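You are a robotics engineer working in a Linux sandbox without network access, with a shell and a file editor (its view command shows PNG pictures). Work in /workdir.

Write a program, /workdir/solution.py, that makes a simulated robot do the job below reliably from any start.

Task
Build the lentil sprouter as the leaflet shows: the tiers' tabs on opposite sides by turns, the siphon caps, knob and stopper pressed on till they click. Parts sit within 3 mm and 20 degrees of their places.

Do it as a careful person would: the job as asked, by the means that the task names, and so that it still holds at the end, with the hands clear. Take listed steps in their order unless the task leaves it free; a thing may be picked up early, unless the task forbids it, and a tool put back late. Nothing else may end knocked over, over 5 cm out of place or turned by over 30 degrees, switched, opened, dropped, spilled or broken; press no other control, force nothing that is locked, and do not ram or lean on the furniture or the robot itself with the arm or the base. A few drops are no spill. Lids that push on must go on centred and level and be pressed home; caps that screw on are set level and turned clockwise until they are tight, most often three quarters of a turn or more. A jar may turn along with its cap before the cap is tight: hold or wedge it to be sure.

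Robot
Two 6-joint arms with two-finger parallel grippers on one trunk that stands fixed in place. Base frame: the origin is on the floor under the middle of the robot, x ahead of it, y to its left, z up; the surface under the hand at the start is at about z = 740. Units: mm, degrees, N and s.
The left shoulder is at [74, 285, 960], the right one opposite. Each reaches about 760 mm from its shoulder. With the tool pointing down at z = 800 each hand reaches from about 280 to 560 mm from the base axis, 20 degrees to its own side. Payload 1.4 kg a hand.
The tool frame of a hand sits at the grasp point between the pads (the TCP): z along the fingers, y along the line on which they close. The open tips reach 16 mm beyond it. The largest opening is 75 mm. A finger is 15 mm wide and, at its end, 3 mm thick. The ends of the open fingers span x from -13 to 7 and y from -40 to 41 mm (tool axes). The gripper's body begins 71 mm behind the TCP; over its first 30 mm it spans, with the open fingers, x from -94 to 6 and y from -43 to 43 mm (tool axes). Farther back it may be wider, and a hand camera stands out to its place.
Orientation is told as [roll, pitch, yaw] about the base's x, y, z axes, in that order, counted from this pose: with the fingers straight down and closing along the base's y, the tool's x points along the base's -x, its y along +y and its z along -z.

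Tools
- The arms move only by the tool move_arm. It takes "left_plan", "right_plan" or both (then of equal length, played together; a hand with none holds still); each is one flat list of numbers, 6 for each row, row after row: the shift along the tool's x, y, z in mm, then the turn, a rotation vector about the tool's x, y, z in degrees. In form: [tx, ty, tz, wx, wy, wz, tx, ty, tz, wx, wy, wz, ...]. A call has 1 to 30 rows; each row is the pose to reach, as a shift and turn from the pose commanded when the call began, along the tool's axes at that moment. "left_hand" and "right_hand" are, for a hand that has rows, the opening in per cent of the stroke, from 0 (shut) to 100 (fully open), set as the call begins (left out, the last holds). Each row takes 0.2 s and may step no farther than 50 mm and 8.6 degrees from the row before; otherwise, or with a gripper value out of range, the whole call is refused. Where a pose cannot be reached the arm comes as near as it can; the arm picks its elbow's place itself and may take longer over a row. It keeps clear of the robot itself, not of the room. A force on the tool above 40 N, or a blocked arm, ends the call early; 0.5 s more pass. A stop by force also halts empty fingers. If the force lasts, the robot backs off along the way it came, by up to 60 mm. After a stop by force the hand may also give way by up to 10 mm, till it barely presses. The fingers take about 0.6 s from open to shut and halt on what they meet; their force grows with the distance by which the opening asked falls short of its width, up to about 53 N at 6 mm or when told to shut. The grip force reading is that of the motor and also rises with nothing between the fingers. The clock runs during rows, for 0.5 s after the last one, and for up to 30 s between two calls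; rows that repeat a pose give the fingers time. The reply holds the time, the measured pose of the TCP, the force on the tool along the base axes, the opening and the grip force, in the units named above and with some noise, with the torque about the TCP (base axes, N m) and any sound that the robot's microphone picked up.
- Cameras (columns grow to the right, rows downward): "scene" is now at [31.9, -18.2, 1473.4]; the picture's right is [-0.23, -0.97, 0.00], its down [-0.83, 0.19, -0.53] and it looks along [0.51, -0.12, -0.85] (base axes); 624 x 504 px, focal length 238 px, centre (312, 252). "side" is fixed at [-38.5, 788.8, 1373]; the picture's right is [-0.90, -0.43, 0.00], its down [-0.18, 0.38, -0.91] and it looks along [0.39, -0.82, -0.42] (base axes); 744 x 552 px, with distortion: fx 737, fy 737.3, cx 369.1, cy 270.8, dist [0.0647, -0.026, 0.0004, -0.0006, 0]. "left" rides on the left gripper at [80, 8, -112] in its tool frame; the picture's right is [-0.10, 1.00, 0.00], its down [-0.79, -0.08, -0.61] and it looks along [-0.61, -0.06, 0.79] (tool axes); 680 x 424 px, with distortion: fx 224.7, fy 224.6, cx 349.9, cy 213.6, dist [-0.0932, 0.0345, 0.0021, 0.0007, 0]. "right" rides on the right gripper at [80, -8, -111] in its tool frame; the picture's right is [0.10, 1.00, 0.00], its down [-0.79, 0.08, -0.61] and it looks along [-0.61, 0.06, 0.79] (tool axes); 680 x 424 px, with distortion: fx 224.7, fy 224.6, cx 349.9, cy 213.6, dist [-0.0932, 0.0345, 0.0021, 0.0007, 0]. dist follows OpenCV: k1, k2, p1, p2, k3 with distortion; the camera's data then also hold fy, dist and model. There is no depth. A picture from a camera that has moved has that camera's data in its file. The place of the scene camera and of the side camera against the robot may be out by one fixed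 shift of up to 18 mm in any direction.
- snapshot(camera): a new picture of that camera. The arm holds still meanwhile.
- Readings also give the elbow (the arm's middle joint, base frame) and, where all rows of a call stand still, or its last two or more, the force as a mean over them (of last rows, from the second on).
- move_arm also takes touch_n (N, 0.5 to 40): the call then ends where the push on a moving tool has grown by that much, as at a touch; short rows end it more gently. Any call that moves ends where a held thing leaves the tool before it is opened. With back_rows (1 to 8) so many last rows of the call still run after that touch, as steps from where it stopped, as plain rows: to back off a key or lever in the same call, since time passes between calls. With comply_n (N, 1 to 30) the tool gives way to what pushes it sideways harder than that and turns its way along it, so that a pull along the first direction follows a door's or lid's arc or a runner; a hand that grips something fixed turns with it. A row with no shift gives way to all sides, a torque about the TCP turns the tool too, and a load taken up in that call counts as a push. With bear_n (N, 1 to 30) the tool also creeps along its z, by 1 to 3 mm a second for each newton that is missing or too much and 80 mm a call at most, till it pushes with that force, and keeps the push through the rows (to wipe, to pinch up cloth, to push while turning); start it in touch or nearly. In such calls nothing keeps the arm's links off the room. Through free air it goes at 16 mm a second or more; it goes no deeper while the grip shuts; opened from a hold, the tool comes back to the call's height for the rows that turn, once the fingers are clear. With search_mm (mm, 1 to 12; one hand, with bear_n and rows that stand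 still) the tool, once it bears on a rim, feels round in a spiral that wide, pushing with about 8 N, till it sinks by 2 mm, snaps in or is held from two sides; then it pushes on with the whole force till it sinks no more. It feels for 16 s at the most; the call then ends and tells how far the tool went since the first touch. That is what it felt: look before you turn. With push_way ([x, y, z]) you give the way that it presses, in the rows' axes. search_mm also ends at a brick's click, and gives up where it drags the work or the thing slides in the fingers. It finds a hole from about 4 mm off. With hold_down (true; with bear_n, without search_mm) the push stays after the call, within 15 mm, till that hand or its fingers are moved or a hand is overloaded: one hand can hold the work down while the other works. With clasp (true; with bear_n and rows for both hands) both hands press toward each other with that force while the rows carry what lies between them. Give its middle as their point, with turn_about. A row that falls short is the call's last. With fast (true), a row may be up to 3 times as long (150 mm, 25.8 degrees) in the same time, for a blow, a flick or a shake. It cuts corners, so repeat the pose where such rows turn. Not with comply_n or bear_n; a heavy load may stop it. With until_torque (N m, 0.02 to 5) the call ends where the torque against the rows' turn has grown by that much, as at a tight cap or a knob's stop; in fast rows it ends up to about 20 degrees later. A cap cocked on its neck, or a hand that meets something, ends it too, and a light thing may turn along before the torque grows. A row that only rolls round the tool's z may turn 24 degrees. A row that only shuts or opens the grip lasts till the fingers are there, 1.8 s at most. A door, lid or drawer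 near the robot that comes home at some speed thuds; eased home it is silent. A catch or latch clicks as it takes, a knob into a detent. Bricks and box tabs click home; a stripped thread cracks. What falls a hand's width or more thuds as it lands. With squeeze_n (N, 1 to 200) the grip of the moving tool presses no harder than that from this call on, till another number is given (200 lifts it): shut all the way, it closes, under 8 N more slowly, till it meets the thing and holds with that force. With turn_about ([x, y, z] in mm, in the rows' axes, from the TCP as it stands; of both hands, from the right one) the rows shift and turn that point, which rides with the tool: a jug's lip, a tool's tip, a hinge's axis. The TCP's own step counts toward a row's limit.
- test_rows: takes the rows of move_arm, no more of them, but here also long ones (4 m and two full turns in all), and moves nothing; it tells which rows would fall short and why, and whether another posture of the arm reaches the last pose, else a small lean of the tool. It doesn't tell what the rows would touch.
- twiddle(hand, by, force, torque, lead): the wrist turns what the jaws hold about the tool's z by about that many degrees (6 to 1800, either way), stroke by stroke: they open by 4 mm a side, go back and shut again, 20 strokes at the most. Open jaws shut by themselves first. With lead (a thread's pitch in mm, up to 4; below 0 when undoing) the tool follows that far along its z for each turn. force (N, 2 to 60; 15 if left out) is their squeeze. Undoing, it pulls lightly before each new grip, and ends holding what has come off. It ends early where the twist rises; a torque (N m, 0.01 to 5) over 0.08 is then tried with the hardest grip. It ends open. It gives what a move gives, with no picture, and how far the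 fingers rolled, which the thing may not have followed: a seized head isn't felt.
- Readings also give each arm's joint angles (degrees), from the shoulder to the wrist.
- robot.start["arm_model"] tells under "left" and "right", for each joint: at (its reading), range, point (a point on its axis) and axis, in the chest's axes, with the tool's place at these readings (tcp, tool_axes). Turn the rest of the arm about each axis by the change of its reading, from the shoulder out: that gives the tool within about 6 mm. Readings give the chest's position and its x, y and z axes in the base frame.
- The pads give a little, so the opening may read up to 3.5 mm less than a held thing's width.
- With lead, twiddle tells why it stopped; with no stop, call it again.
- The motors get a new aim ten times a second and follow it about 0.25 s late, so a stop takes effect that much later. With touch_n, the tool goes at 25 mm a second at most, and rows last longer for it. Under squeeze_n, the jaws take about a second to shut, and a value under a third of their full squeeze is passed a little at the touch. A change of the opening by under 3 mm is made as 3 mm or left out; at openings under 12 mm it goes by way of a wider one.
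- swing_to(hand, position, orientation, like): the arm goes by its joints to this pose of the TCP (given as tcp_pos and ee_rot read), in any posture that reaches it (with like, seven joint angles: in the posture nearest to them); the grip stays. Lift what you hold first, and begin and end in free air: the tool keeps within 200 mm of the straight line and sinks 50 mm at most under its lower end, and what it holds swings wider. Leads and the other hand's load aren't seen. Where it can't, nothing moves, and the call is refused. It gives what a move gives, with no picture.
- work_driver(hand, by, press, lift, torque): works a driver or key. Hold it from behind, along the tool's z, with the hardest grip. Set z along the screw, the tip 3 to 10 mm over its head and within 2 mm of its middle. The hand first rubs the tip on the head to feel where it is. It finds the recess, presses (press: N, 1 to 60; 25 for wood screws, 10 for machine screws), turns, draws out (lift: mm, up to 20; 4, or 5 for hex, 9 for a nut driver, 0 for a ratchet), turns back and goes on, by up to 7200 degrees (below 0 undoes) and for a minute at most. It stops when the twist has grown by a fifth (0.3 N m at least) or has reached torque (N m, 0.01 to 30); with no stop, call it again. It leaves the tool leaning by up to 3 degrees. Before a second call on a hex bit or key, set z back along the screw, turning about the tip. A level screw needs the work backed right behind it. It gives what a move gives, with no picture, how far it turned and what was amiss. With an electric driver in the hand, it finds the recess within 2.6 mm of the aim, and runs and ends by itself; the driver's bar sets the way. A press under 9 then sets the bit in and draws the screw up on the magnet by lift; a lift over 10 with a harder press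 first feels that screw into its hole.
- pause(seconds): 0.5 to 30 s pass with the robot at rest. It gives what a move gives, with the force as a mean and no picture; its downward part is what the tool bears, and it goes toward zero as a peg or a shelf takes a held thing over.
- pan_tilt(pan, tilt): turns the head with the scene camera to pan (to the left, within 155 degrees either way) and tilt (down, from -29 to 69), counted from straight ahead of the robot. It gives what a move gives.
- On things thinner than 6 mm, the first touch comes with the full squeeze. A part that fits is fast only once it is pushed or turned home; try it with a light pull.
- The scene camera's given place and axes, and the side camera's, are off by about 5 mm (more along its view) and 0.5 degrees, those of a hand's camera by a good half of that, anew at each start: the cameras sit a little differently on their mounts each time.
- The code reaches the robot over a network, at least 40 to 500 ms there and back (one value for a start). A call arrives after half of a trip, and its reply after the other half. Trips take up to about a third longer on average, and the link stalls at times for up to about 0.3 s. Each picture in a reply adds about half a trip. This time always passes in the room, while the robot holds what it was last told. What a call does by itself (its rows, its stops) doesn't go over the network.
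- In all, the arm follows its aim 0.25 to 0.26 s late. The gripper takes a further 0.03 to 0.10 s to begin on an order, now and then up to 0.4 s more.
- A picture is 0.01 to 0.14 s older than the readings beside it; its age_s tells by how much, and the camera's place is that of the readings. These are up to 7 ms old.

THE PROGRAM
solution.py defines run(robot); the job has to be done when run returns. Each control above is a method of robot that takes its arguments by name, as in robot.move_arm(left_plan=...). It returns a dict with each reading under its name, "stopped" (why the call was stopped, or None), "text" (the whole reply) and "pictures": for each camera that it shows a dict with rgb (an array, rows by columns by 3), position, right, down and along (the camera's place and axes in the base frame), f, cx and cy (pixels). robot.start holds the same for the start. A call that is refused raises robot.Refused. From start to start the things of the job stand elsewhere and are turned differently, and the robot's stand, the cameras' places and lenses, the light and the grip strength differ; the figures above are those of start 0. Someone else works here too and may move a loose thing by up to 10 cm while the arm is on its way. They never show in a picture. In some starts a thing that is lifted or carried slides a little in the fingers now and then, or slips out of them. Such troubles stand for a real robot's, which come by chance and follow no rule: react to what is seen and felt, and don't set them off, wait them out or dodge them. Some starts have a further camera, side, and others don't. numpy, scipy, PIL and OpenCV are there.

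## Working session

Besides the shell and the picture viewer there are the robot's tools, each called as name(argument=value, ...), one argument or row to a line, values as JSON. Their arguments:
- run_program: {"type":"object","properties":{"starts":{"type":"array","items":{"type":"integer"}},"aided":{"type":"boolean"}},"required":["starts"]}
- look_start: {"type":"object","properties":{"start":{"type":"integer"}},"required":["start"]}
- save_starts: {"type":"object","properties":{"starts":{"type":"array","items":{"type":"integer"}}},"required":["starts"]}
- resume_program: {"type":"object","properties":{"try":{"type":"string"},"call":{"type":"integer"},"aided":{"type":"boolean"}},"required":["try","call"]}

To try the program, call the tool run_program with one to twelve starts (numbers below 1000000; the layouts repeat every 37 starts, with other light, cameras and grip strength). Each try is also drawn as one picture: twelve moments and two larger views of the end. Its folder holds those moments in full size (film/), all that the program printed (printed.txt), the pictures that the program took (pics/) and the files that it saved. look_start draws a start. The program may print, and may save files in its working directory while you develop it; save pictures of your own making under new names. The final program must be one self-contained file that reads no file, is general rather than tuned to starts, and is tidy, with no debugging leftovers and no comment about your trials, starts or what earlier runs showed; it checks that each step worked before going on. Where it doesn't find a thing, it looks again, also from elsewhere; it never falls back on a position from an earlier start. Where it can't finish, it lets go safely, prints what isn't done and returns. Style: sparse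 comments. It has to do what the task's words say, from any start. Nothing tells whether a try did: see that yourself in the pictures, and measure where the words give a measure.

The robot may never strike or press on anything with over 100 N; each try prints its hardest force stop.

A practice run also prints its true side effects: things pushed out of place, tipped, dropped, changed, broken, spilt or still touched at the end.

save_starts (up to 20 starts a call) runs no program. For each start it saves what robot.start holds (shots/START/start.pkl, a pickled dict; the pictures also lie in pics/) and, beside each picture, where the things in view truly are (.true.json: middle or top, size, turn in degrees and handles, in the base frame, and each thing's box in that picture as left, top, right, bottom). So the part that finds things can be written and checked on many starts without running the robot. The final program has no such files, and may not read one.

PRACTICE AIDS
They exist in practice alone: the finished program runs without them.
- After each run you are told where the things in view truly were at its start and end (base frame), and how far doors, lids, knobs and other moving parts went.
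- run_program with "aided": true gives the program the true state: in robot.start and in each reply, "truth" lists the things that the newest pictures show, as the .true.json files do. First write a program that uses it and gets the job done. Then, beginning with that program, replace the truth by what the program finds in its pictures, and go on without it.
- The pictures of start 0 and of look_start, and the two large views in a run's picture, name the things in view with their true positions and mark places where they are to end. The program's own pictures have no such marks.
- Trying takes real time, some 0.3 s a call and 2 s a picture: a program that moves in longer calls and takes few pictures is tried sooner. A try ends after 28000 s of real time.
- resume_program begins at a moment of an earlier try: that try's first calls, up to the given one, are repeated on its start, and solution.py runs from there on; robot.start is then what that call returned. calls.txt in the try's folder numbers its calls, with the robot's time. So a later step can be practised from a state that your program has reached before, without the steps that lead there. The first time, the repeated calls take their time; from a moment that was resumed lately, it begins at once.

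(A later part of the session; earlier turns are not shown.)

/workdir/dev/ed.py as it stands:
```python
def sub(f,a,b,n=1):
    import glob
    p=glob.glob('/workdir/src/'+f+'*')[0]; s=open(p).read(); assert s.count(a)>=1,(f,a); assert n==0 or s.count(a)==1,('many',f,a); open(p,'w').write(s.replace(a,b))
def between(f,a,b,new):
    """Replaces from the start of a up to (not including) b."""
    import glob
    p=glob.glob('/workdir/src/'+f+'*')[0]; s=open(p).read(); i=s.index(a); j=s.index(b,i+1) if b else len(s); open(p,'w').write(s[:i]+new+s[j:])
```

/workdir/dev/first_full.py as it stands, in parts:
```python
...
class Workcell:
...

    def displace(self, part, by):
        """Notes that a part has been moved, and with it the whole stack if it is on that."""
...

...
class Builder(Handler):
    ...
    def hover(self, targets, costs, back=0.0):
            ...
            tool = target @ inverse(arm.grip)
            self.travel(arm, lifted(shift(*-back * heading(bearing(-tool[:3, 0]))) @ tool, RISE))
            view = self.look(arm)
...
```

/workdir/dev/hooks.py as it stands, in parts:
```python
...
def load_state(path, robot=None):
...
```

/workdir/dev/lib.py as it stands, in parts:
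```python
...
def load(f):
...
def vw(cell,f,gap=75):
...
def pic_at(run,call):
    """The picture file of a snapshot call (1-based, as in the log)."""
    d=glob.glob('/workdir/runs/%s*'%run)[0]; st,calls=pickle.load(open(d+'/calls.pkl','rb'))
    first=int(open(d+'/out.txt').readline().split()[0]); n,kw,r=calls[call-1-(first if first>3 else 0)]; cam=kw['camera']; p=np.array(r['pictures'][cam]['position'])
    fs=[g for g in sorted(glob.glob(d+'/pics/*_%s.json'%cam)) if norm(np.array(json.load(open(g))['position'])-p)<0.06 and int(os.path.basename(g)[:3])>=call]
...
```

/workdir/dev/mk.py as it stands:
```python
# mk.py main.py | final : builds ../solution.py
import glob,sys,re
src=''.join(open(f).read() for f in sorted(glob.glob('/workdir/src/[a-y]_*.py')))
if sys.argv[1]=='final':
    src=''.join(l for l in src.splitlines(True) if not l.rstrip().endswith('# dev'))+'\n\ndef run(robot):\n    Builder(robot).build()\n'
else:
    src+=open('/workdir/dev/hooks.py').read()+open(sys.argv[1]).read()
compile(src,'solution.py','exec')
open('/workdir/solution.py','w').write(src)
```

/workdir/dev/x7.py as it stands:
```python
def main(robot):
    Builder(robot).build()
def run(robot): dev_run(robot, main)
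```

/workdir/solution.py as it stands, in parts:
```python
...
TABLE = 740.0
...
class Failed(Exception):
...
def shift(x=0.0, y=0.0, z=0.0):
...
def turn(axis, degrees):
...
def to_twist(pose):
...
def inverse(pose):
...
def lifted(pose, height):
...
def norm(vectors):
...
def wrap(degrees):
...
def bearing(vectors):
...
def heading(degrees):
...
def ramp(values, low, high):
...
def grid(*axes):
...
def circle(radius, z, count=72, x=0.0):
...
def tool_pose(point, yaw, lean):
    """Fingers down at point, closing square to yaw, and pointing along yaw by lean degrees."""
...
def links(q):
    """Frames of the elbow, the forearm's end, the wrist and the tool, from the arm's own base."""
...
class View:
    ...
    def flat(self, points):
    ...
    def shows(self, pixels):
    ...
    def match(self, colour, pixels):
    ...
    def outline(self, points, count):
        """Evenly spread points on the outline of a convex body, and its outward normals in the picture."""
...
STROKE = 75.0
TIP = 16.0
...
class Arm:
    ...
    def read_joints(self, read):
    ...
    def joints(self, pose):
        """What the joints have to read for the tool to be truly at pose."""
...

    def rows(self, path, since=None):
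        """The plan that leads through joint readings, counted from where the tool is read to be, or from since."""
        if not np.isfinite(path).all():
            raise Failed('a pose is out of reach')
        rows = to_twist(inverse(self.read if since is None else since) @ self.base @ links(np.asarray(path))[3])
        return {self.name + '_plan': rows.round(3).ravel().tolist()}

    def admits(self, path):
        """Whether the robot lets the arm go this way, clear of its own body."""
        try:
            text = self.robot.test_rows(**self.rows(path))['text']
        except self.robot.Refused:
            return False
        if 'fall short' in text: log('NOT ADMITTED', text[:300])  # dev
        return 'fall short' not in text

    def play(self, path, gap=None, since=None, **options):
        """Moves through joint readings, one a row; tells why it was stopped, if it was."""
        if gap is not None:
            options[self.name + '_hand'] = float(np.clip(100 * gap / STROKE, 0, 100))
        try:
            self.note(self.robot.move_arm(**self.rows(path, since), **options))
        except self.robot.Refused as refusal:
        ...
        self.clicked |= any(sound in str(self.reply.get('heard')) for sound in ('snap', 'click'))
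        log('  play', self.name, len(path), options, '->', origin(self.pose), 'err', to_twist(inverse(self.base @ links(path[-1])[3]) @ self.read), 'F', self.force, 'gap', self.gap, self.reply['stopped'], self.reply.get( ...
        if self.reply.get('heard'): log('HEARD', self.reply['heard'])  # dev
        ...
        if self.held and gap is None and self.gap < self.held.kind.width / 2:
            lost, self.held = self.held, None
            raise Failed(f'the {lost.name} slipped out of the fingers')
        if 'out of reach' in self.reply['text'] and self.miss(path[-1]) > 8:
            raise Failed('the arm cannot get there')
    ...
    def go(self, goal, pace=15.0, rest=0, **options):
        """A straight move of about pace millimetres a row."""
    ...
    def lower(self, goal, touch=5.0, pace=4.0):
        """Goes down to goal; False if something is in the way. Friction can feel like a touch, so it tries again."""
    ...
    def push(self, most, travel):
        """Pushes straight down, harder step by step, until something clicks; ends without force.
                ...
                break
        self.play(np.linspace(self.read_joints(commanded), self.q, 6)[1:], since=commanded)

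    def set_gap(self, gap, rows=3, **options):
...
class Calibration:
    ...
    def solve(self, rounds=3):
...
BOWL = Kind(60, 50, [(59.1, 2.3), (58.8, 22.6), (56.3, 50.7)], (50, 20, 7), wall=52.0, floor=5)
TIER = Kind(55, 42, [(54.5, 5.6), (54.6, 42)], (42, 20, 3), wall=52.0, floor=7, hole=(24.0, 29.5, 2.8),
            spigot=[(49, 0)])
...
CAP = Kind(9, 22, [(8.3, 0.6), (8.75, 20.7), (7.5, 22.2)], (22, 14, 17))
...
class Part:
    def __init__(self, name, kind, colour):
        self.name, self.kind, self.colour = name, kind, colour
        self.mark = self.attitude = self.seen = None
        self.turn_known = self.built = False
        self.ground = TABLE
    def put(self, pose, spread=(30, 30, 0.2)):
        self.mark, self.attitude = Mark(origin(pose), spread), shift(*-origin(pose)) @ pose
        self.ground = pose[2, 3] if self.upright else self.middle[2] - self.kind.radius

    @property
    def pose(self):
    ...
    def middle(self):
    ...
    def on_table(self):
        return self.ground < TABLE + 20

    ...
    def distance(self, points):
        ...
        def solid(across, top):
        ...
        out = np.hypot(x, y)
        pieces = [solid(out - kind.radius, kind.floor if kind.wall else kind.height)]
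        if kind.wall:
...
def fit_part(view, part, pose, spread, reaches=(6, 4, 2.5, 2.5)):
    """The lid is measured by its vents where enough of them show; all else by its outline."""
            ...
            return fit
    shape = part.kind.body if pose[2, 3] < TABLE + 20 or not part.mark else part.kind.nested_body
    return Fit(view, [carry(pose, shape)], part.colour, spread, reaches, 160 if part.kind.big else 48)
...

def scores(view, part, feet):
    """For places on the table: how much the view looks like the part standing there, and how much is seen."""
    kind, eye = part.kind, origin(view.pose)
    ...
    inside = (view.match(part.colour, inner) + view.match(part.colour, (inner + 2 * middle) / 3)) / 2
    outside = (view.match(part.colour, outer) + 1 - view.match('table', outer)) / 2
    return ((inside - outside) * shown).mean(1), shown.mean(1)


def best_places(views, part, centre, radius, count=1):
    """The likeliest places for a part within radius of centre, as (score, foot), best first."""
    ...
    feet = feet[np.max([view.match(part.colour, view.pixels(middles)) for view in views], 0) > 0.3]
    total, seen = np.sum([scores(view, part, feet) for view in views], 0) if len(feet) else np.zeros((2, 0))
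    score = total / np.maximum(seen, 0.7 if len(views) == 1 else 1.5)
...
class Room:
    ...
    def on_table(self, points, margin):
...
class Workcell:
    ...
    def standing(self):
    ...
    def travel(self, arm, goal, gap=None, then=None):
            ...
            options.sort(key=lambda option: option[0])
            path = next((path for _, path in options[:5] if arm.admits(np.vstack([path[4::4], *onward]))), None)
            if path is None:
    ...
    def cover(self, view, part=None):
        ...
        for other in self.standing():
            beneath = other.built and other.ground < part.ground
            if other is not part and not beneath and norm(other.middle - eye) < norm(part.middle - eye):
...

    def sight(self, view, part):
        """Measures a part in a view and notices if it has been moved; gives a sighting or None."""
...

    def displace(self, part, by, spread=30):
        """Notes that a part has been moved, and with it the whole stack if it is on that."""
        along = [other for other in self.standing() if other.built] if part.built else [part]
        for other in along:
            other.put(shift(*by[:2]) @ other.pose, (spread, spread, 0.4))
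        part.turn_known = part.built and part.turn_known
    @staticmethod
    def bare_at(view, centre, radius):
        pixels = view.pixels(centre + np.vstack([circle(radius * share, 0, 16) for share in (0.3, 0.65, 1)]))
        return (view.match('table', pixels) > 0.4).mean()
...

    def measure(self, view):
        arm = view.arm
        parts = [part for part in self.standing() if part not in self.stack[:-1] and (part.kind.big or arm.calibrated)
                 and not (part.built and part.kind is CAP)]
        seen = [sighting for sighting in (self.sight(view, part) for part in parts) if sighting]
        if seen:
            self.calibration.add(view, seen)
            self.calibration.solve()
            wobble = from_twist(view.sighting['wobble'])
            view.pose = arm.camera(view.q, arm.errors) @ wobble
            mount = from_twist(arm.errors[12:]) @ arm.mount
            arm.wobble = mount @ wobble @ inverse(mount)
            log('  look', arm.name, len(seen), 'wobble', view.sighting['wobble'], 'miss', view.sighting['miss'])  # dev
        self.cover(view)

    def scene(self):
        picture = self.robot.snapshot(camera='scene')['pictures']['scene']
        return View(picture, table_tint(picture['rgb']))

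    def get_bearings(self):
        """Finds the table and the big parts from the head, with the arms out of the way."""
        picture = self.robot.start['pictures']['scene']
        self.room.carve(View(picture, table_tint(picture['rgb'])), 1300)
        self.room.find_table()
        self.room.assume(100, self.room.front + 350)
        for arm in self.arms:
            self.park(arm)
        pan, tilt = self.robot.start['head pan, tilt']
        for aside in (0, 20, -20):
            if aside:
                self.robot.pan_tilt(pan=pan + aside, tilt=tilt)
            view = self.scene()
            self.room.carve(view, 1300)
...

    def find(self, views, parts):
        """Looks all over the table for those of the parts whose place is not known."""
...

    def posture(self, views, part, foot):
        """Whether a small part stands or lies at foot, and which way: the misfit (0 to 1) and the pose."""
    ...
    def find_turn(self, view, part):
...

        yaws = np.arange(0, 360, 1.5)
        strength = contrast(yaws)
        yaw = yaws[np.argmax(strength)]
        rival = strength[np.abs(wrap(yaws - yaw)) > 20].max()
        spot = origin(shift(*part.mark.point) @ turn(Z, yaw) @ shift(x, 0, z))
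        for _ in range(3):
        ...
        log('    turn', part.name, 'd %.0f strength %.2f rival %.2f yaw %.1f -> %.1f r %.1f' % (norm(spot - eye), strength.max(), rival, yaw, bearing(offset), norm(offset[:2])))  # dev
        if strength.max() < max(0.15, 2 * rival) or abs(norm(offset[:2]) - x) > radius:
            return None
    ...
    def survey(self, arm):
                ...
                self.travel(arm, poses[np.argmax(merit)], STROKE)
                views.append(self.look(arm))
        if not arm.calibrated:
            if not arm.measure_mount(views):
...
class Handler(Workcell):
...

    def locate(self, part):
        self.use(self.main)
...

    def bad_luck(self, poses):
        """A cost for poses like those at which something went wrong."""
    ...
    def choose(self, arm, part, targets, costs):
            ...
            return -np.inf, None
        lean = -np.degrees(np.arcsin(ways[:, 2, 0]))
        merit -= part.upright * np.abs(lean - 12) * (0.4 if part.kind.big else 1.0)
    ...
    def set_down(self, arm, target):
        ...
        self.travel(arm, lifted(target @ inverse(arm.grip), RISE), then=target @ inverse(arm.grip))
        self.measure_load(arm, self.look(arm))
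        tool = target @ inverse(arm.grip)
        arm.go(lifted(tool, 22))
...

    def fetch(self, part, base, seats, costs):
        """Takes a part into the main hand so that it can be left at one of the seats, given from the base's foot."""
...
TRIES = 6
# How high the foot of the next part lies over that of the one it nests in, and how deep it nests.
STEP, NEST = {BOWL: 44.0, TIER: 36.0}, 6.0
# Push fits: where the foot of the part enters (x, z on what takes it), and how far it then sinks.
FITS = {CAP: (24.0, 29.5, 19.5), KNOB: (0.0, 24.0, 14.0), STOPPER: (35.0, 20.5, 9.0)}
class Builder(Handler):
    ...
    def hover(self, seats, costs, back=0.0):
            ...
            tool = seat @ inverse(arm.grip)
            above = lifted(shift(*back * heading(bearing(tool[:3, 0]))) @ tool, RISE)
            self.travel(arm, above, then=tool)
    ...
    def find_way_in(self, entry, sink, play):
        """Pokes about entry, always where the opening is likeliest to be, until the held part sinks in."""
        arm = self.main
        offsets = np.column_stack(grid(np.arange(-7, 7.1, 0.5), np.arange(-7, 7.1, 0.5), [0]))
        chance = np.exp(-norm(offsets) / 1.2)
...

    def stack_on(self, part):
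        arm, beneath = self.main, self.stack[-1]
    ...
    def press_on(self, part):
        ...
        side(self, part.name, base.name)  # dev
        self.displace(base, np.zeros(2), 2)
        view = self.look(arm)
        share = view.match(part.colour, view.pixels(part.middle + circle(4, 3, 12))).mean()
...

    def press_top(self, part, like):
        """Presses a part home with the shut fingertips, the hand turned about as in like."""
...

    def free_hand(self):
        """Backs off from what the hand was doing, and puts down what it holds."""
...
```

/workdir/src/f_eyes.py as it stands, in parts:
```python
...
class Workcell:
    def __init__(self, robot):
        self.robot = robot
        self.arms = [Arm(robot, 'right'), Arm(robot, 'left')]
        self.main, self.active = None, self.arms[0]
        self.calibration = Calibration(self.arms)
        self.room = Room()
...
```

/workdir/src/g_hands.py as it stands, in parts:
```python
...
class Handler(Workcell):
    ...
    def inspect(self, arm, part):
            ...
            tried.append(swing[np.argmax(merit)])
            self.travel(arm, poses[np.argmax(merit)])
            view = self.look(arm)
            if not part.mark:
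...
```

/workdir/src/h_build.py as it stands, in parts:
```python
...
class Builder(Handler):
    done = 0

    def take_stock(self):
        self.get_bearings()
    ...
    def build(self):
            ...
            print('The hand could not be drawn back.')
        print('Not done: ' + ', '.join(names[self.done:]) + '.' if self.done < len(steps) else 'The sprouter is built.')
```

View /workdir/dev/a.png

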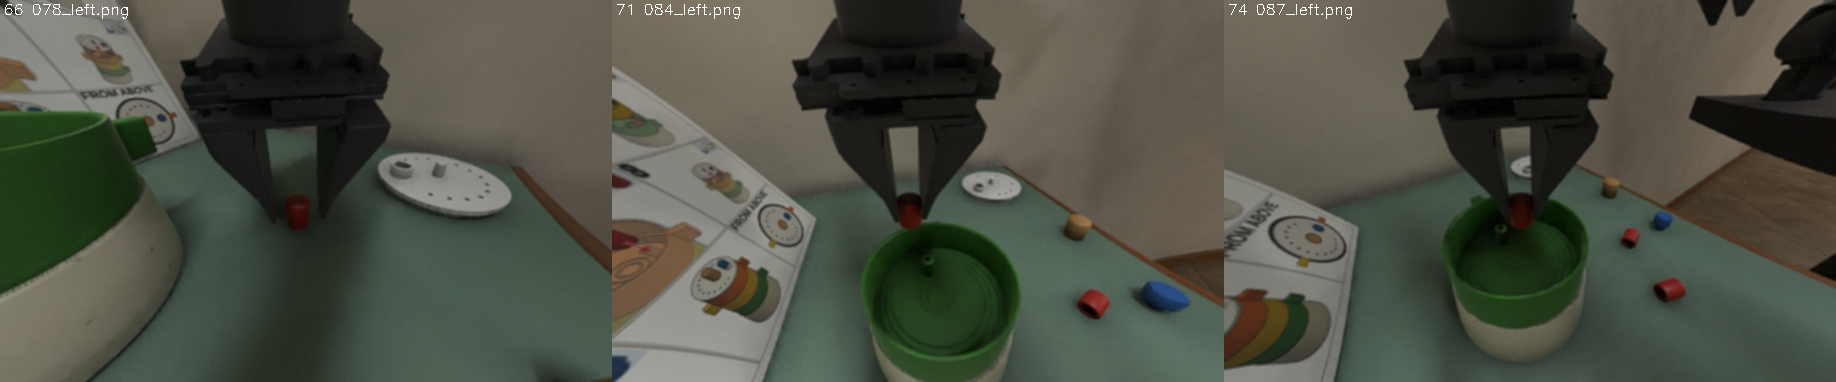

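```bash
cd /workdir/dev; cat > t4.py <<'E'
exec(open('lib.py').read())
from scipy.optimize import least_squares
run='025_start1'; st,calls=pickle.load(open('../runs/%s/calls.pkl'%run,'rb'))
c=load_state(glob.glob('../runs/%s/state_055*'%run)[0]); arm=c.main
print(arm.errors)
for k in (66,71,74,77):
    r=calls[k-1][2]; v=vw(c,pic_at(run,k)); raw=View(load(pic_at(run,k)),arm.tint).pose
    print(k,'q',v.q,calls[k-2][2]['left_joint angles'],'model-raw',origin(v.pose-raw),'age',r['pictures']['left']['age_s'],r['taken'])
    for p in (c.knob,c.stopper,c.lid):
        t=[t for t in r['truth'] if p.name in t['name'].split()[-1]]
        if t:
            b=t[0].get('box'); px=v.pixels(p.body()); v2=View(load(pic_at(run,k)),arm.tint); px2=v2.pixels(p.body())
            print('   ',p.name,b,np.r_[px.min(0),px.max(0)].round(),np.r_[px2.min(0),px2.max(0)].round())
print(calls[69][2]['text'][:900].split('truth')[0])
E
python t4.py
```

```text
[-0.21  2.47 -1.97  6.39 -0.37  0.82  0.91 -0.48 -5.86 -0.23 -1.49 -0.03 -3.9   0.11 -1.2   0.03 -0.26 -0.07]
66 q [-29.38  67.51  47.93  40.17  84.19 -19.53] [29.4, 67.8, 0.0, 47.3, 40.6, 95.8, 19.4] model-raw [-7.63  7.02  1.57] age 0.053 
    knob None [-1829. -1211.    69.     7.] [-3000. -3000.   -55.  -209.]
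    stopper None [-3000. -3000. -3000. -3000.] [-3000. -3000. -2345. -3000.]
    lid None [114. 187. 262. 254.] [111. 152. 266. 227.]
71 q [-14.09  46.13  66.52  45.68 101.6   33.83] [14.2, 46.2, 0.0, 66.4, 45.8, 78.5, -33.9] model-raw [-7.51  0.05  2.72] age 0.026 
    knob None [164. 172. 195. 200.] [137. 160. 171. 191.]
    stopper None [ 82. 103. 123. 133.] [  7.  78.  72. 116.]
    lid None [237. 216. 301. 247.] [221. 204. 287. 234.]
74 q [-12.98  43.74  70.88  48.74 107.76  55.6 ] [13.1, 43.7, 0.0, 70.9, 48.8, 72.4, -55.6] model-raw [-7.98 -1.26  0.86] age 0.045 
    knob None [241. 204. 262. 227.] [222. 200. 242. 224.]
    stopper None [183. 168. 204. 190.] [154. 166. 177. 189.]
    lid None [304. 226. 361. 252.] [289. 218. 346. 243.]
77 q [-13.92  45.41  67.61  45.   102.58  34.74] [14.0, 45.5, 0.0, 67.3, 45.2, 77.5, -34.7] model-raw [-7.58  0.    2.56] age 0.049 
    knob None [169. 171. 199. 199.] [143. 160. 175. 190.]
    stopper None [ 89. 104. 127. 134.] [ 19.  81.  79. 118.]
    lid None [241. 214. 304. 244.] [225. 202. 291. 232.]
time_s: 84.0
left_tcp_pos: [556.7, 164.8, 865.8]
left_ee_rot: [3.2, -24.2, -50.9]
left_contact_force: [1.5, -0.4, 0.1]
left_wrist_torque: [0.03, -0.01, 0.0]
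left_finger_gap: 16.8
left_gripper_force: 58.6
left_joint angles: [14.2, 46.2, 0.0, 66.4, 45.8, 78.5, -33.9]
left_elbow: [264.0, 247.9, 1142.9]
right_tcp_pos: [230.5, -301.5, 1018.7]
right_ee_rot: [-0.3, -0.2, -0.2]
right_contact_force: [0.7, -0.4, -0.4]
right_wrist_torque: [0.01, 0.0, 0.0]
right_finger_gap: 75.0
right_gripper_force: 0.0
right_joint angles: [-0.2, -12.1, 0.0, 106.5, 85.4, 90.3, 0.0]
right_elbow: [24.9, -300.0, 1218.1]
left joints allow a turn about the tool's z of: [80.0, -160.0]
chest position: [0.2, 0.1, 960.0]
chest axes: [[1.0, 0.0, 0.0], [0.0, 1.0, 0.0], [0.0, 0.0, 1.0]]
head pan, tilt: [15.3, 53.7]
```

```bash
cd /workdir/dev; python - <<'E'
from ed import *
between('c','    def rows(','    def play(','''    def rows(self, path, since=None):
        """The plan that leads through joint readings, counted from where the tool is read to be, or from since."""
        if not np.isfinite(path).all():
            raise Failed('a pose is out of reach')
        rows = to_twist(inverse(self.read if since is None else since) @ self.base @ links(np.asarray(path))[3])
        for before, row in zip(rows[:, 3:], rows[1:, 3:]):
            if norm(row - before) > 180:
                row *= 1 - 360 / norm(row)
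        return {self.name + '_plan': rows.round(3).ravel().tolist()}

    def admits(self, path):
        """Whether the robot lets the arm go this way, clear of its own body."""
        try:
            text = self.robot.test_rows(**self.rows(path))['text']
        except self.robot.Refused as refusal:  # dev
            log('TEST REFUSED', refusal); return False  # dev
        except self.robot.Refused:
            return False
        if 'fall short' in text: log('NOT ADMITTED' if 'would meet' in text else 'short', text[:200])  # dev
        return 'would meet' not in text

''')
sub('f',"arm.admits(np.vstack([path[4::4], *onward]))","arm.admits(np.vstack([path[::1 + len(path) // 26], end, *onward]))")
sub('c','''        self.play(np.linspace(self.read_joints(commanded), self.q, 6)[1:], since=commanded)
''','''        # Under load the joints read deeper than the tool is, so it may take more than one step to ease off.
        for _ in range(3):
            self.play(np.linspace(self.read_joints(commanded), self.q, 5)[1:], since=commanded)
            commanded = self.base @ links(self.joints(lifted(self.pose, -self.force[2] / 4)))[3]
            if self.force[2] < 5:
                break
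''')
sub('c',"'heard', 'stopped'))])","'heard', 'stopped', 'left joints', 'right joints'))])")
# parts
sub('d',"wall=52.0, floor=7, hole","wall=52.0, floor=10, hole")
sub('d',"pieces = [solid(out - kind.radius, kind.floor if kind.wall else kind.height)]","pieces = [solid(out - kind.radius, max(kind.floor - 7, 1) if kind.wall else kind.height)]")
sub('d',"        return self.ground < TABLE + 20","        return self.ground < TABLE + 4")
sub('d',"pose[2, 3] < TABLE + 20 or not part.mark","part.on_table or not part.mark")
sub('d','''def scores(view, part, feet):
    """For places on the table: how much''','''def scores(view, part, feet, ground):
    """For places on a ground of some colour: how much''')
sub('d',"    outside = (view.match(part.colour, outer) + 1 - view.match('table', outer)) / 2\n",'''    outside = view.match(part.colour, outer)
    if ground:
        outside = (outside + 1 - view.match(ground, outer)) / 2
''')
sub('d',"def best_places(views, part, centre, radius, count=1):","def best_places(views, part, centre, radius, ground, count):")
sub('d',"scores(view, part, feet) for view","scores(view, part, feet, ground) for view")
sub('f',"beneath = other.built and other.ground < part.ground","beneath = other.ground < part.ground - 5")
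between('f','    def sight(','    def displace','''    def in_view(self, view, part):
        """How much of a part's outline a view shows; none if it is far off or seen too much from the side."""
        away = part.middle - origin(view.pose)
        distance = norm(away)
        steep = -away[2] - part.kind.height / 2 > distance * (0.25 if part.kind.big else 0.1)
        if not steep or distance > (620 if part.kind.big else 400) or norm(view.flat(part.middle)) > 1.6:
            return 0.0
        self.cover(view, part)
        return view.shows(view.pixels(view.outline(part.body(), 40)[0])).mean()

    def sight(self, view, part):
        """Fits a part where it was or, failing that, near by; gives the fit and where it started from, or None."""
        rough, good = not view.arm.calibrated, 0.55 if part.kind.big else 0.72
        fit = None if rough else fit_part(view, part, part.pose, (5, 5, 3))
        if fit and fit.quality > good and fit.shown > 0.35 and (fit.quality > 0.75 or norm(fit.shift) < 5):
            return fit, np.zeros(3)
        if part in self.stack[:-1]:
            return None
        others = [other.middle for other in self.standing()
                  if other.colour == part.colour and other is not part and abs(other.ground - part.ground) < 20]
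        for score, place in best_places([view], part, part.spot, 70 if rough else 130, 'table' * part.on_table, 4):
            if score > 0.55 and all(norm((place - other)[:2]) > part.kind.radius + 4 for other in others):
                start = place - part.spot
                fit = fit_part(view, part, shift(*start) @ part.pose, (12, 12, 12 if rough else 2), (10, 7, 4, 2.5, 2.5))
                return (fit, start) if fit.quality > (good if rough else 0.75) and fit.shown > 0.35 else None
        return None

''')
between('f','    def measure(self, view)','        if seen:','''    def measure(self, view):
        """Measures the parts in a view, notices if one has been moved, and refines the arm's errors."""
        arm = view.arm
        fits, moved, gone = {}, {}, []
        for part in self.standing():
            buried = part in self.stack[1:-1] or (part.built and not part.kind.big)
            shown = 0 if buried or not (part.kind.big or arm.calibrated) else self.in_view(view, part)
            fit, start = shown > 0.4 and self.sight(view, part) or (None, None)
            if shown > 0.4: log('    sight %-12s d %.0f shown %.2f' % (part.name, norm(part.middle - origin(view.pose)), shown), *([] if not fit else ['q %.2f' % fit.quality, start + fit.shift]))  # dev
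            if fit:
                miss = start + fit.free_shift
                slack = 2 + norm(part.middle - origin(view.pose)) / 100
                if not arm.calibrated or miss @ np.linalg.solve(fit.covariance + slack ** 2 * np.eye(3), miss) < 9:
                    fits[part] = fit, part.mark.point + miss
                elif part not in self.stack[:-1]:
                    fits[part], moved[part] = (fit, part.mark.point + miss), start + fit.shift
            elif shown > 0.8 and arm.calibrated and not part.built and self.bare_at(view, part) > 0.8:
                gone.append(part)
        if moved or gone: log('    MOVED', [(p.name, v) for p, v in moved.items()], 'GONE', [p.name for p in gone], 'of', len(fits))  # dev
        if len(moved) > 1 and len(moved) >= len(fits) - 1:
            # When all things seem to have moved, it is the picture that is off.
            return self.cover(view)
        for part in gone:
            part.mark = None
        for part, by in moved.items():
            self.displace(part, by)
        for part, (fit, _) in fits.items():
            part.seen = view
            if isinstance(fit, SpotFit):
                part.attitude = turn(Z, bearing((fit.motion @ part.attitude)[:3, 0]))
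        seen = [(part.mark, point, fit.covariance) for part, (fit, point) in fits.items()]
''')
sub('f','''    def bare_at(view, centre, radius):
        pixels = view.pixels(centre + np.vstack([circle(radius * share, 0, 16) for share in (0.3, 0.65, 1)]))''','''    def bare_at(view, part):
        pixels = view.pixels(part.middle + np.vstack([circle(part.kind.radius * share, 0, 16) for share in (0.2, 0.5)]))''')
between('f','    def find(self','    def posture(','''    def grounds(self, part):
        """Where a loose part may have got to: the middle, radius and colour of each place."""
        room, top = self.room, self.stack[-1]
        yield heading(room.depth) * (room.front + 200) + heading(room.depth + 90) * (room.ends[0] + 330) + [0, 0, TABLE], 480, 'table'
        if not part.kind.big:
            for other in self.standing():
                if other.kind.big and other not in self.stack[:-1] and other.upright:
                    yield other.mark.point + [0, 0, other.kind.floor], 48, other.colour
        elif top.built and top.kind.wall:
            yield top.mark.point + [0, 0, top.kind.height - NEST], 45, None

    def find(self, views, parts):
        """Looks all over the table, and in what stands on it, for those of the parts whose place is not known."""
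        for part in parts:
            if part.mark:
                continue
            best = (0.5, None)
            for score, foot in [place for ground in self.grounds(part) for place in best_places(views, part, *ground, 6)]:
                taken = any(norm((foot - other.middle)[:2]) < other.kind.radius + part.kind.radius - 4
                            and other.ground > foot[2] - 3 for other in self.standing())
                if taken or score < 0.5 or not self.room.on_table(foot, -15):
                    continue
                misfit, pose = (0, shift(*foot)) if part.kind.big else self.posture(views, part, foot)
                log('  find', part.name, '%.2f %.2f' % (score, misfit), foot)  # dev
                if score - misfit / 2 > best[0]:
                    best = (score - misfit / 2, pose)
            if best[1] is not None:
                part.put(best[1], (30, 30, 0.2 if best[1][2, 3] < TABLE + 20 else 1.5))
                part.turn_known = False

''')
sub('f','''        yaws = np.arange(0, 360, 1.5)
        strength = contrast(yaws)
        yaw = yaws[np.argmax(strength)]
        rival = strength[np.abs(wrap(yaws - yaw)) > 20].max()''','''        yaws = np.arange(0, 360, 1.5)
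        strength = contrast(yaws)
        yaw = yaws[np.argmax(strength - 9 * part.built * (np.abs(wrap(yaws - part.yaw)) > 15))]
        rival = strength[np.abs(wrap(yaws - yaw)) > 20].max()
        strength = contrast(np.array([yaw]))''')
sub('f',"if strength.max() < max(0.15, 2 * rival)","if strength[0] < max(0.22, 2 * rival)")
sub('g',"lean = -np.degrees(np.arcsin(ways[:, 2, 0]))","lean = -np.degrees(np.arcsin(np.clip(ways[:, 2, 0], -1, 1)))")
sub('g',"        self.measure_load(arm, self.look(arm))\n","        self.look(arm)\n")
between('g','    def locate(','    def bad_luck','''    def look_over(self, arm, target):
        """Two steep views of a place, from different sides."""
        views = []
        for swing_wish in (-35, 35):
            poses, distance, swing, lean, room = self.viewpoints(arm, target, (210, 250, 300, 350), (8, 16))
            if len(poses):
                merit = np.minimum(room, 25) * 6 - distance / 2 - np.abs(swing - swing_wish) - 2 * np.maximum(lean, 5)
                self.travel(arm, poses[np.argmax(merit - self.bad_luck(poses))], STROKE)
                views.append(self.look(arm))
        return views

    def locate(self, part):
        arm, top = self.main, self.stack[-1]
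        self.use(arm)
        for _ in range(3):
            if part.mark and self.inspect(arm, part):
                return
            part.mark = None
            views = self.look_over(arm, top.middle) if top.built else []
            if part.last_spot is not None and norm((part.last_spot - top.middle)[:2]) > 60:
                views += self.look_over(arm, np.append(part.last_spot[:2], TABLE))
            self.find(views + self.survey(arm), [other for other in self.parts if not other.built])
        raise Failed(f'the {part.name} is not to be found')

''')
sub('d',"self.mark = self.attitude = self.seen = None","self.mark = self.attitude = self.seen = self.last_spot = None")
sub('d',"        self.ground = pose[2, 3] if self.upright else self.middle[2] - self.kind.radius\n","        self.ground = pose[2, 3] if self.upright else self.middle[2] - self.kind.radius\n        self.last_spot = self.spot\n")
sub('c',"            lost, self.held = self.held, None\n","            lost, self.held = self.held, None\n            lost.last_spot = origin(self.pose)\n")
between('g','    def fetch',None,'''    def fetch(self, part, seats, costs):
        """Takes a part into the main hand so that it can be left at one of the seats on the stack.

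        Where that can't be done as the part lies, it is only rearranged, and this gives False.
        """
        if part.upright:
            merit, hold = self.choose(self.main, part, shift(*self.stack[-1].mark.point) @ seats, costs)
            if np.isfinite(merit):
                self.take(self.main, part, hold)
                return True
        self.rearrange(part)
        return False
''')
sub('h','''# How high the foot of the next part lies over that of the one it nests in, and how deep it nests.
STEP, NEST = {BOWL: 44.0, TIER: 36.0}, 6.0
''','')
sub('d','''VENTS =''','''# How deep a tier or the lid nests in what is under it.
NEST = 6.0
VENTS =''')
sub('h',"shift(*back * heading","shift(*-back * heading")
between('h','    def stack_on','    def press_top','''    def straighten(self, middle):
        """Nested parts have play: slides the top one, whose middle this is, toward the bowl's axis."""
        arm = self.main
        way = (self.bowl.mark.point - middle) * [1, 1, 0]
        goal = shift(*way * min(1, 3 / (norm(way) + 1e-9))) @ arm.pose
        for _ in range(3):
            if norm(origin(arm.pose - goal)[:2]) > 0.7:
                arm.go(goal)
        log('straighten', way, origin(arm.pose - goal))  # dev

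    def is_nested(self, part, seat):
        if norm(part.mark.point - origin(seat)) > 10:
            return False
        self.cover(part.seen, part)
        fit = fit_part(part.seen, part, part.pose, (3, 3, 3, 3, 3))
        miss = origin(fit.motion @ part.pose - seat)
        log('nested', miss, 'tilt', fit.tilt, 'q %.2f' % fit.quality, 'yaw %.1f of %.1f' % (part.yaw, bearing(seat[:3, 0]))); side(self, part.name, self.stack[-1].name, 'bowl')  # dev
        return norm(fit.tilt) < 2 and norm(miss) < 4.5 and abs(wrap(part.yaw - bearing(seat[:3, 0]))) < 7

    def stack_on(self, part):
        arm, beneath = self.main, self.stack[-1]
        yaw = self.room.depth - 90 if beneath is self.bowl else beneath.yaw + (0 if part is self.lid else 180)
        place = shift(z=beneath.kind.height - NEST) @ turn(Z, yaw)
        # Where the wrist can't turn far enough, the part is set on at another turn and taken again.
        seats, costs = place @ turn(Z, TURNS), np.where(TURNS == 0, 0, 100 + np.abs(TURNS))
        for _ in range(7):
            self.locate(part)
            if self.is_nested(part, shift(*beneath.mark.point) @ place):
                part.built = True
                return self.stack.append(part)
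            if self.fetch(part, seats, costs):
                seat, _ = self.hover(seats, costs)
                save_state(self, 'over_' + part.name.split()[0])  # dev
                self.find_way_in(lifted(seat, NEST), NEST, 2.0)
                self.straighten(origin(arm.pose @ arm.grip))
                seat[:2, 3] = self.let_go(arm)[:2, 3]
                part.put(seat, (3, 3, 0.5))
                self.rise(arm, RISE)
        raise Failed(f'the {part.name} does not sit right')

    def press_on(self, part):
        arm, base = self.main, self.stack[-1]
        x, z, sink = FITS[part.kind]
        for _ in range(7):
            self.locate(part)
            if part.upright and not part.on_table and norm((part.mark.point - origin(base.pose @ shift(x)))[:2]) < 4.5:
                self.press_top(part)
            elif self.fetch(part, base.attitude @ shift(x, 0, z - sink) @ turn(Z, TURNS), 0 * TURNS):
                self.push_in(part)
            else:
                continue
            side(self, part.name, base.name)  # dev
            view = self.look(arm)
            if part.mark: log('in place %.2f' % view.match(part.colour, view.pixels(part.middle + circle(4, 3, 12))).mean())  # dev
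            if part.clicked and part.mark and view.match(part.colour, view.pixels(part.middle + circle(4, 3, 12))).mean() > 0.4:
                part.built = True
                return
        raise Failed(f'the {part.name} does not click on')

    def push_in(self, part):
        arm, base = self.main, self.stack[-1]
        x, z, sink = FITS[part.kind]
        seat, view = self.hover(base.attitude @ shift(x, 0, z - sink) @ turn(Z, TURNS), 0 * TURNS, 8)
        hole = self.find_turn(view, base) if part.kind is CAP else None
        entry = lifted(seat, sink)
        log('entry', None if hole is None else hole - origin(base.pose @ shift(x, 0, z)))  # dev
        entry[:3, 3] = origin(base.pose @ shift(x, 0, z)) if hole is None else hole
        self.entry = entry; save_state(self, 'over_' + part.name.split()[-1])  # dev
        self.find_way_in(entry, sink, 1.5)
        if not arm.clicked:
            arm.push(30, sink)
        log('pushed', arm.clicked, origin(arm.pose @ arm.grip - entry))  # dev
        part.clicked = arm.clicked
        if part.clicked:
            self.straighten(base.mark.point + origin(arm.pose @ arm.grip - entry))
        slid = (self.let_go(arm) - entry)[:3, 3] * [1, 1, 0]
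        self.displace(base, np.zeros(2), 2)
        part.put(shift(*slid - [0, 0, sink]) @ entry, (3, 3, 3))
        self.rise(arm, RISE)

''')
sub('h','''        arm = self.main
        offsets =''','''        arm, arm.clicked = self.main, False
        offsets ='''.replace("arm, arm.clicked = self.main, False","arm = self.main\n        arm.clicked = False"))
between('h','    def press_top','    def free_hand','''    def press_top(self, part):
        """Presses a part home with the shut fingertips."""
        arm, top = self.main, origin(part.pose @ shift(z=part.kind.height))
        yaw, lean = grid(TURNS, np.arange(0, 51, 5))
        poses = tool_pose(top, yaw, lean) @ shift(-1 + 5.5 * ramp(lean, 0, 5), 0, -TIP)
        goal = poses[np.argmax(self.rate(arm, poses, part) - lean)]
        self.travel(arm, lifted(goal, RISE), 0, then=goal)
        self.look(arm)
        arm.go(lifted(goal, 20))
        arm.clicked = False
        arm.lower(lifted(goal, -12), 4, 2)
        arm.push(36, 20)
        log('pressed top', arm.clicked, origin(arm.pose - goal))  # dev
        part.clicked |= arm.clicked
        arm.go(lifted(arm.pose, 30), 8)
        arm.set_gap(STROKE)

    def add_cap(self):
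        """A cap that has gone astray is dealt with first, lest it be built in."""
        loose = [cap for cap in self.caps if not cap.built]
        self.press_on(min(loose, key=lambda cap: (bool(cap.mark), cap.on_table, bool(cap.mark) and not cap.upright)))

''')
sub('d',"self.turn_known = self.built = False","self.turn_known = self.built = self.clicked = False")
sub('f','''        along = [other for other in self.standing() if other.built] if part.built else [part]
        for other in along:''','''        along = [other for other in self.standing() if other.built] if part.built else [part]
        for other in along:''')
sub('h',"        self.displace(base, np.zeros(2), 2)\n","        base.put(base.pose, (2, 2, 0.4))\n")
sub('f','''    def displace(self, part, by, spread=30):''','''    def displace(self, part, by):''')
sub('f',"(spread, spread, 0.4))","(30, 30, 0.2 if other.on_table else 0.5))")
E
python mk.py x7.py; grep -n "STEP" ../src/*; python -m pyflakes ../solution.py 2>/dev/null | head
```

```text
(no output)
```

```bash
cd /workdir/dev; python - <<'E'
from ed import *
between('h','    def press_on','    def push_in','''    def press_on(self, part):
        base = self.stack[-1]
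        x, z, sink = FITS[part.kind]
        for _ in range(7):
            self.locate(part)
            if part.upright and not part.on_table and norm((part.mark.point - origin(base.pose @ shift(x)))[:2]) < 4.5:
                if not any(self.press_top(part) for _ in range(3)):
                    self.doubts.append(f'the {part.name} was pressed hard, but no click was heard')
                part.built = True
            elif self.fetch(part, base.attitude @ shift(x, 0, z - sink) @ turn(Z, TURNS), 0 * TURNS):
                self.push_in(part)
            if part.built:
                side(self, part.name, base.name)  # dev
                return
        raise Failed(f'the {part.name} does not click on')

''')
sub('h','''        part.clicked = arm.clicked
        if part.clicked:
''','''        part.built = arm.clicked
        if part.built:
''')
sub('h','''        part.clicked |= arm.clicked
        arm.go(lifted(arm.pose, 30), 8)
        arm.set_gap(STROKE)
''','''        arm.go(lifted(arm.pose, 30), 8)
        return arm.clicked
''')
sub('h','"""Presses a part home with the shut fingertips."""','"""Presses a part home with the shut fingertips; tells whether it clicked."""')
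sub('h','''    done = 0

''','''    def __init__(self, robot):
        super().__init__(robot)
        self.done, self.doubts = 0, []

''')
sub('h','''        print('Not done: ' + ', '.join(names[self.done:]) + '.' if self.done < len(steps) else 'The sprouter is built.')
''','''        for doubt in self.doubts:
            print(f'Not sure: {doubt}.')
        print('Not done: ' + ', '.join(names[self.done:]) + '.' if self.done < len(steps) else 'The sprouter is built.')
''')
sub('d',"self.turn_known = self.built = self.clicked = False","self.turn_known = self.built = False")
sub('f','''        if not part.kind.big:
            for other in self.standing():
                if other.kind.big and''','''        if part.last_spot is None:
            return
        if not part.kind.big:
            for other in self.standing():
                if other.kind.big and''')
sub('g',"            self.travel(arm, poses[np.argmax(merit)])\n","            self.travel(arm, poses[np.argmax(merit)], None if arm.held or arm.gap > 20 else STROKE)\n")
E
python mk.py x7.py
cat > res.py <<'E'
# res.py RUNPREFIX : verdicts from the last truth in the logs (aided) and the troubles
exec(open('/workdir/dev/lib.py').read())
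for d in sorted(glob.glob('/workdir/runs/%s*'%sys.argv[1])):
    L=open(d+'/out.txt').read().split('\n')
    pokes=''; 
    for l in L:
        w=l.split()
        if len(w)>2 and w[2]=='poke': pokes+='p'
        if len(w)>2 and w[2]=='pushed': pokes+='!' if w[3]=='True' else '?'
        if len(w)>2 and w[2]=='DONE': pokes+=' '
        if len(w)>2 and w[2]=='grip': pokes+='g'
        if len(w)>2 and w[2]=='TROUBLE': pokes+='T'
    print('==',os.path.basename(d),pokes.strip())
    for l in L:
        w=l.split()
        if len(w)>2 and (w[2] in ('TROUBLE','MOVED','STOPPED','NOT','TEST') or (w[2]=='HEARD' and w[3]!='snap') or l.split()[2:4]==['pressed','top']): print('  ',' '.join(w[:1]+w[2:])[:150])
        if len(w)>2 and w[2]=='held':
            v=np.array(l[l.index('[')+1:l.index(']')].split(),float); q=float(w[w.index('q')+1])
            if norm(v)>3.5 or q<0.6: print('  ',' '.join(w[:1]+w[2:]))
E
```

```text
(no output)
```

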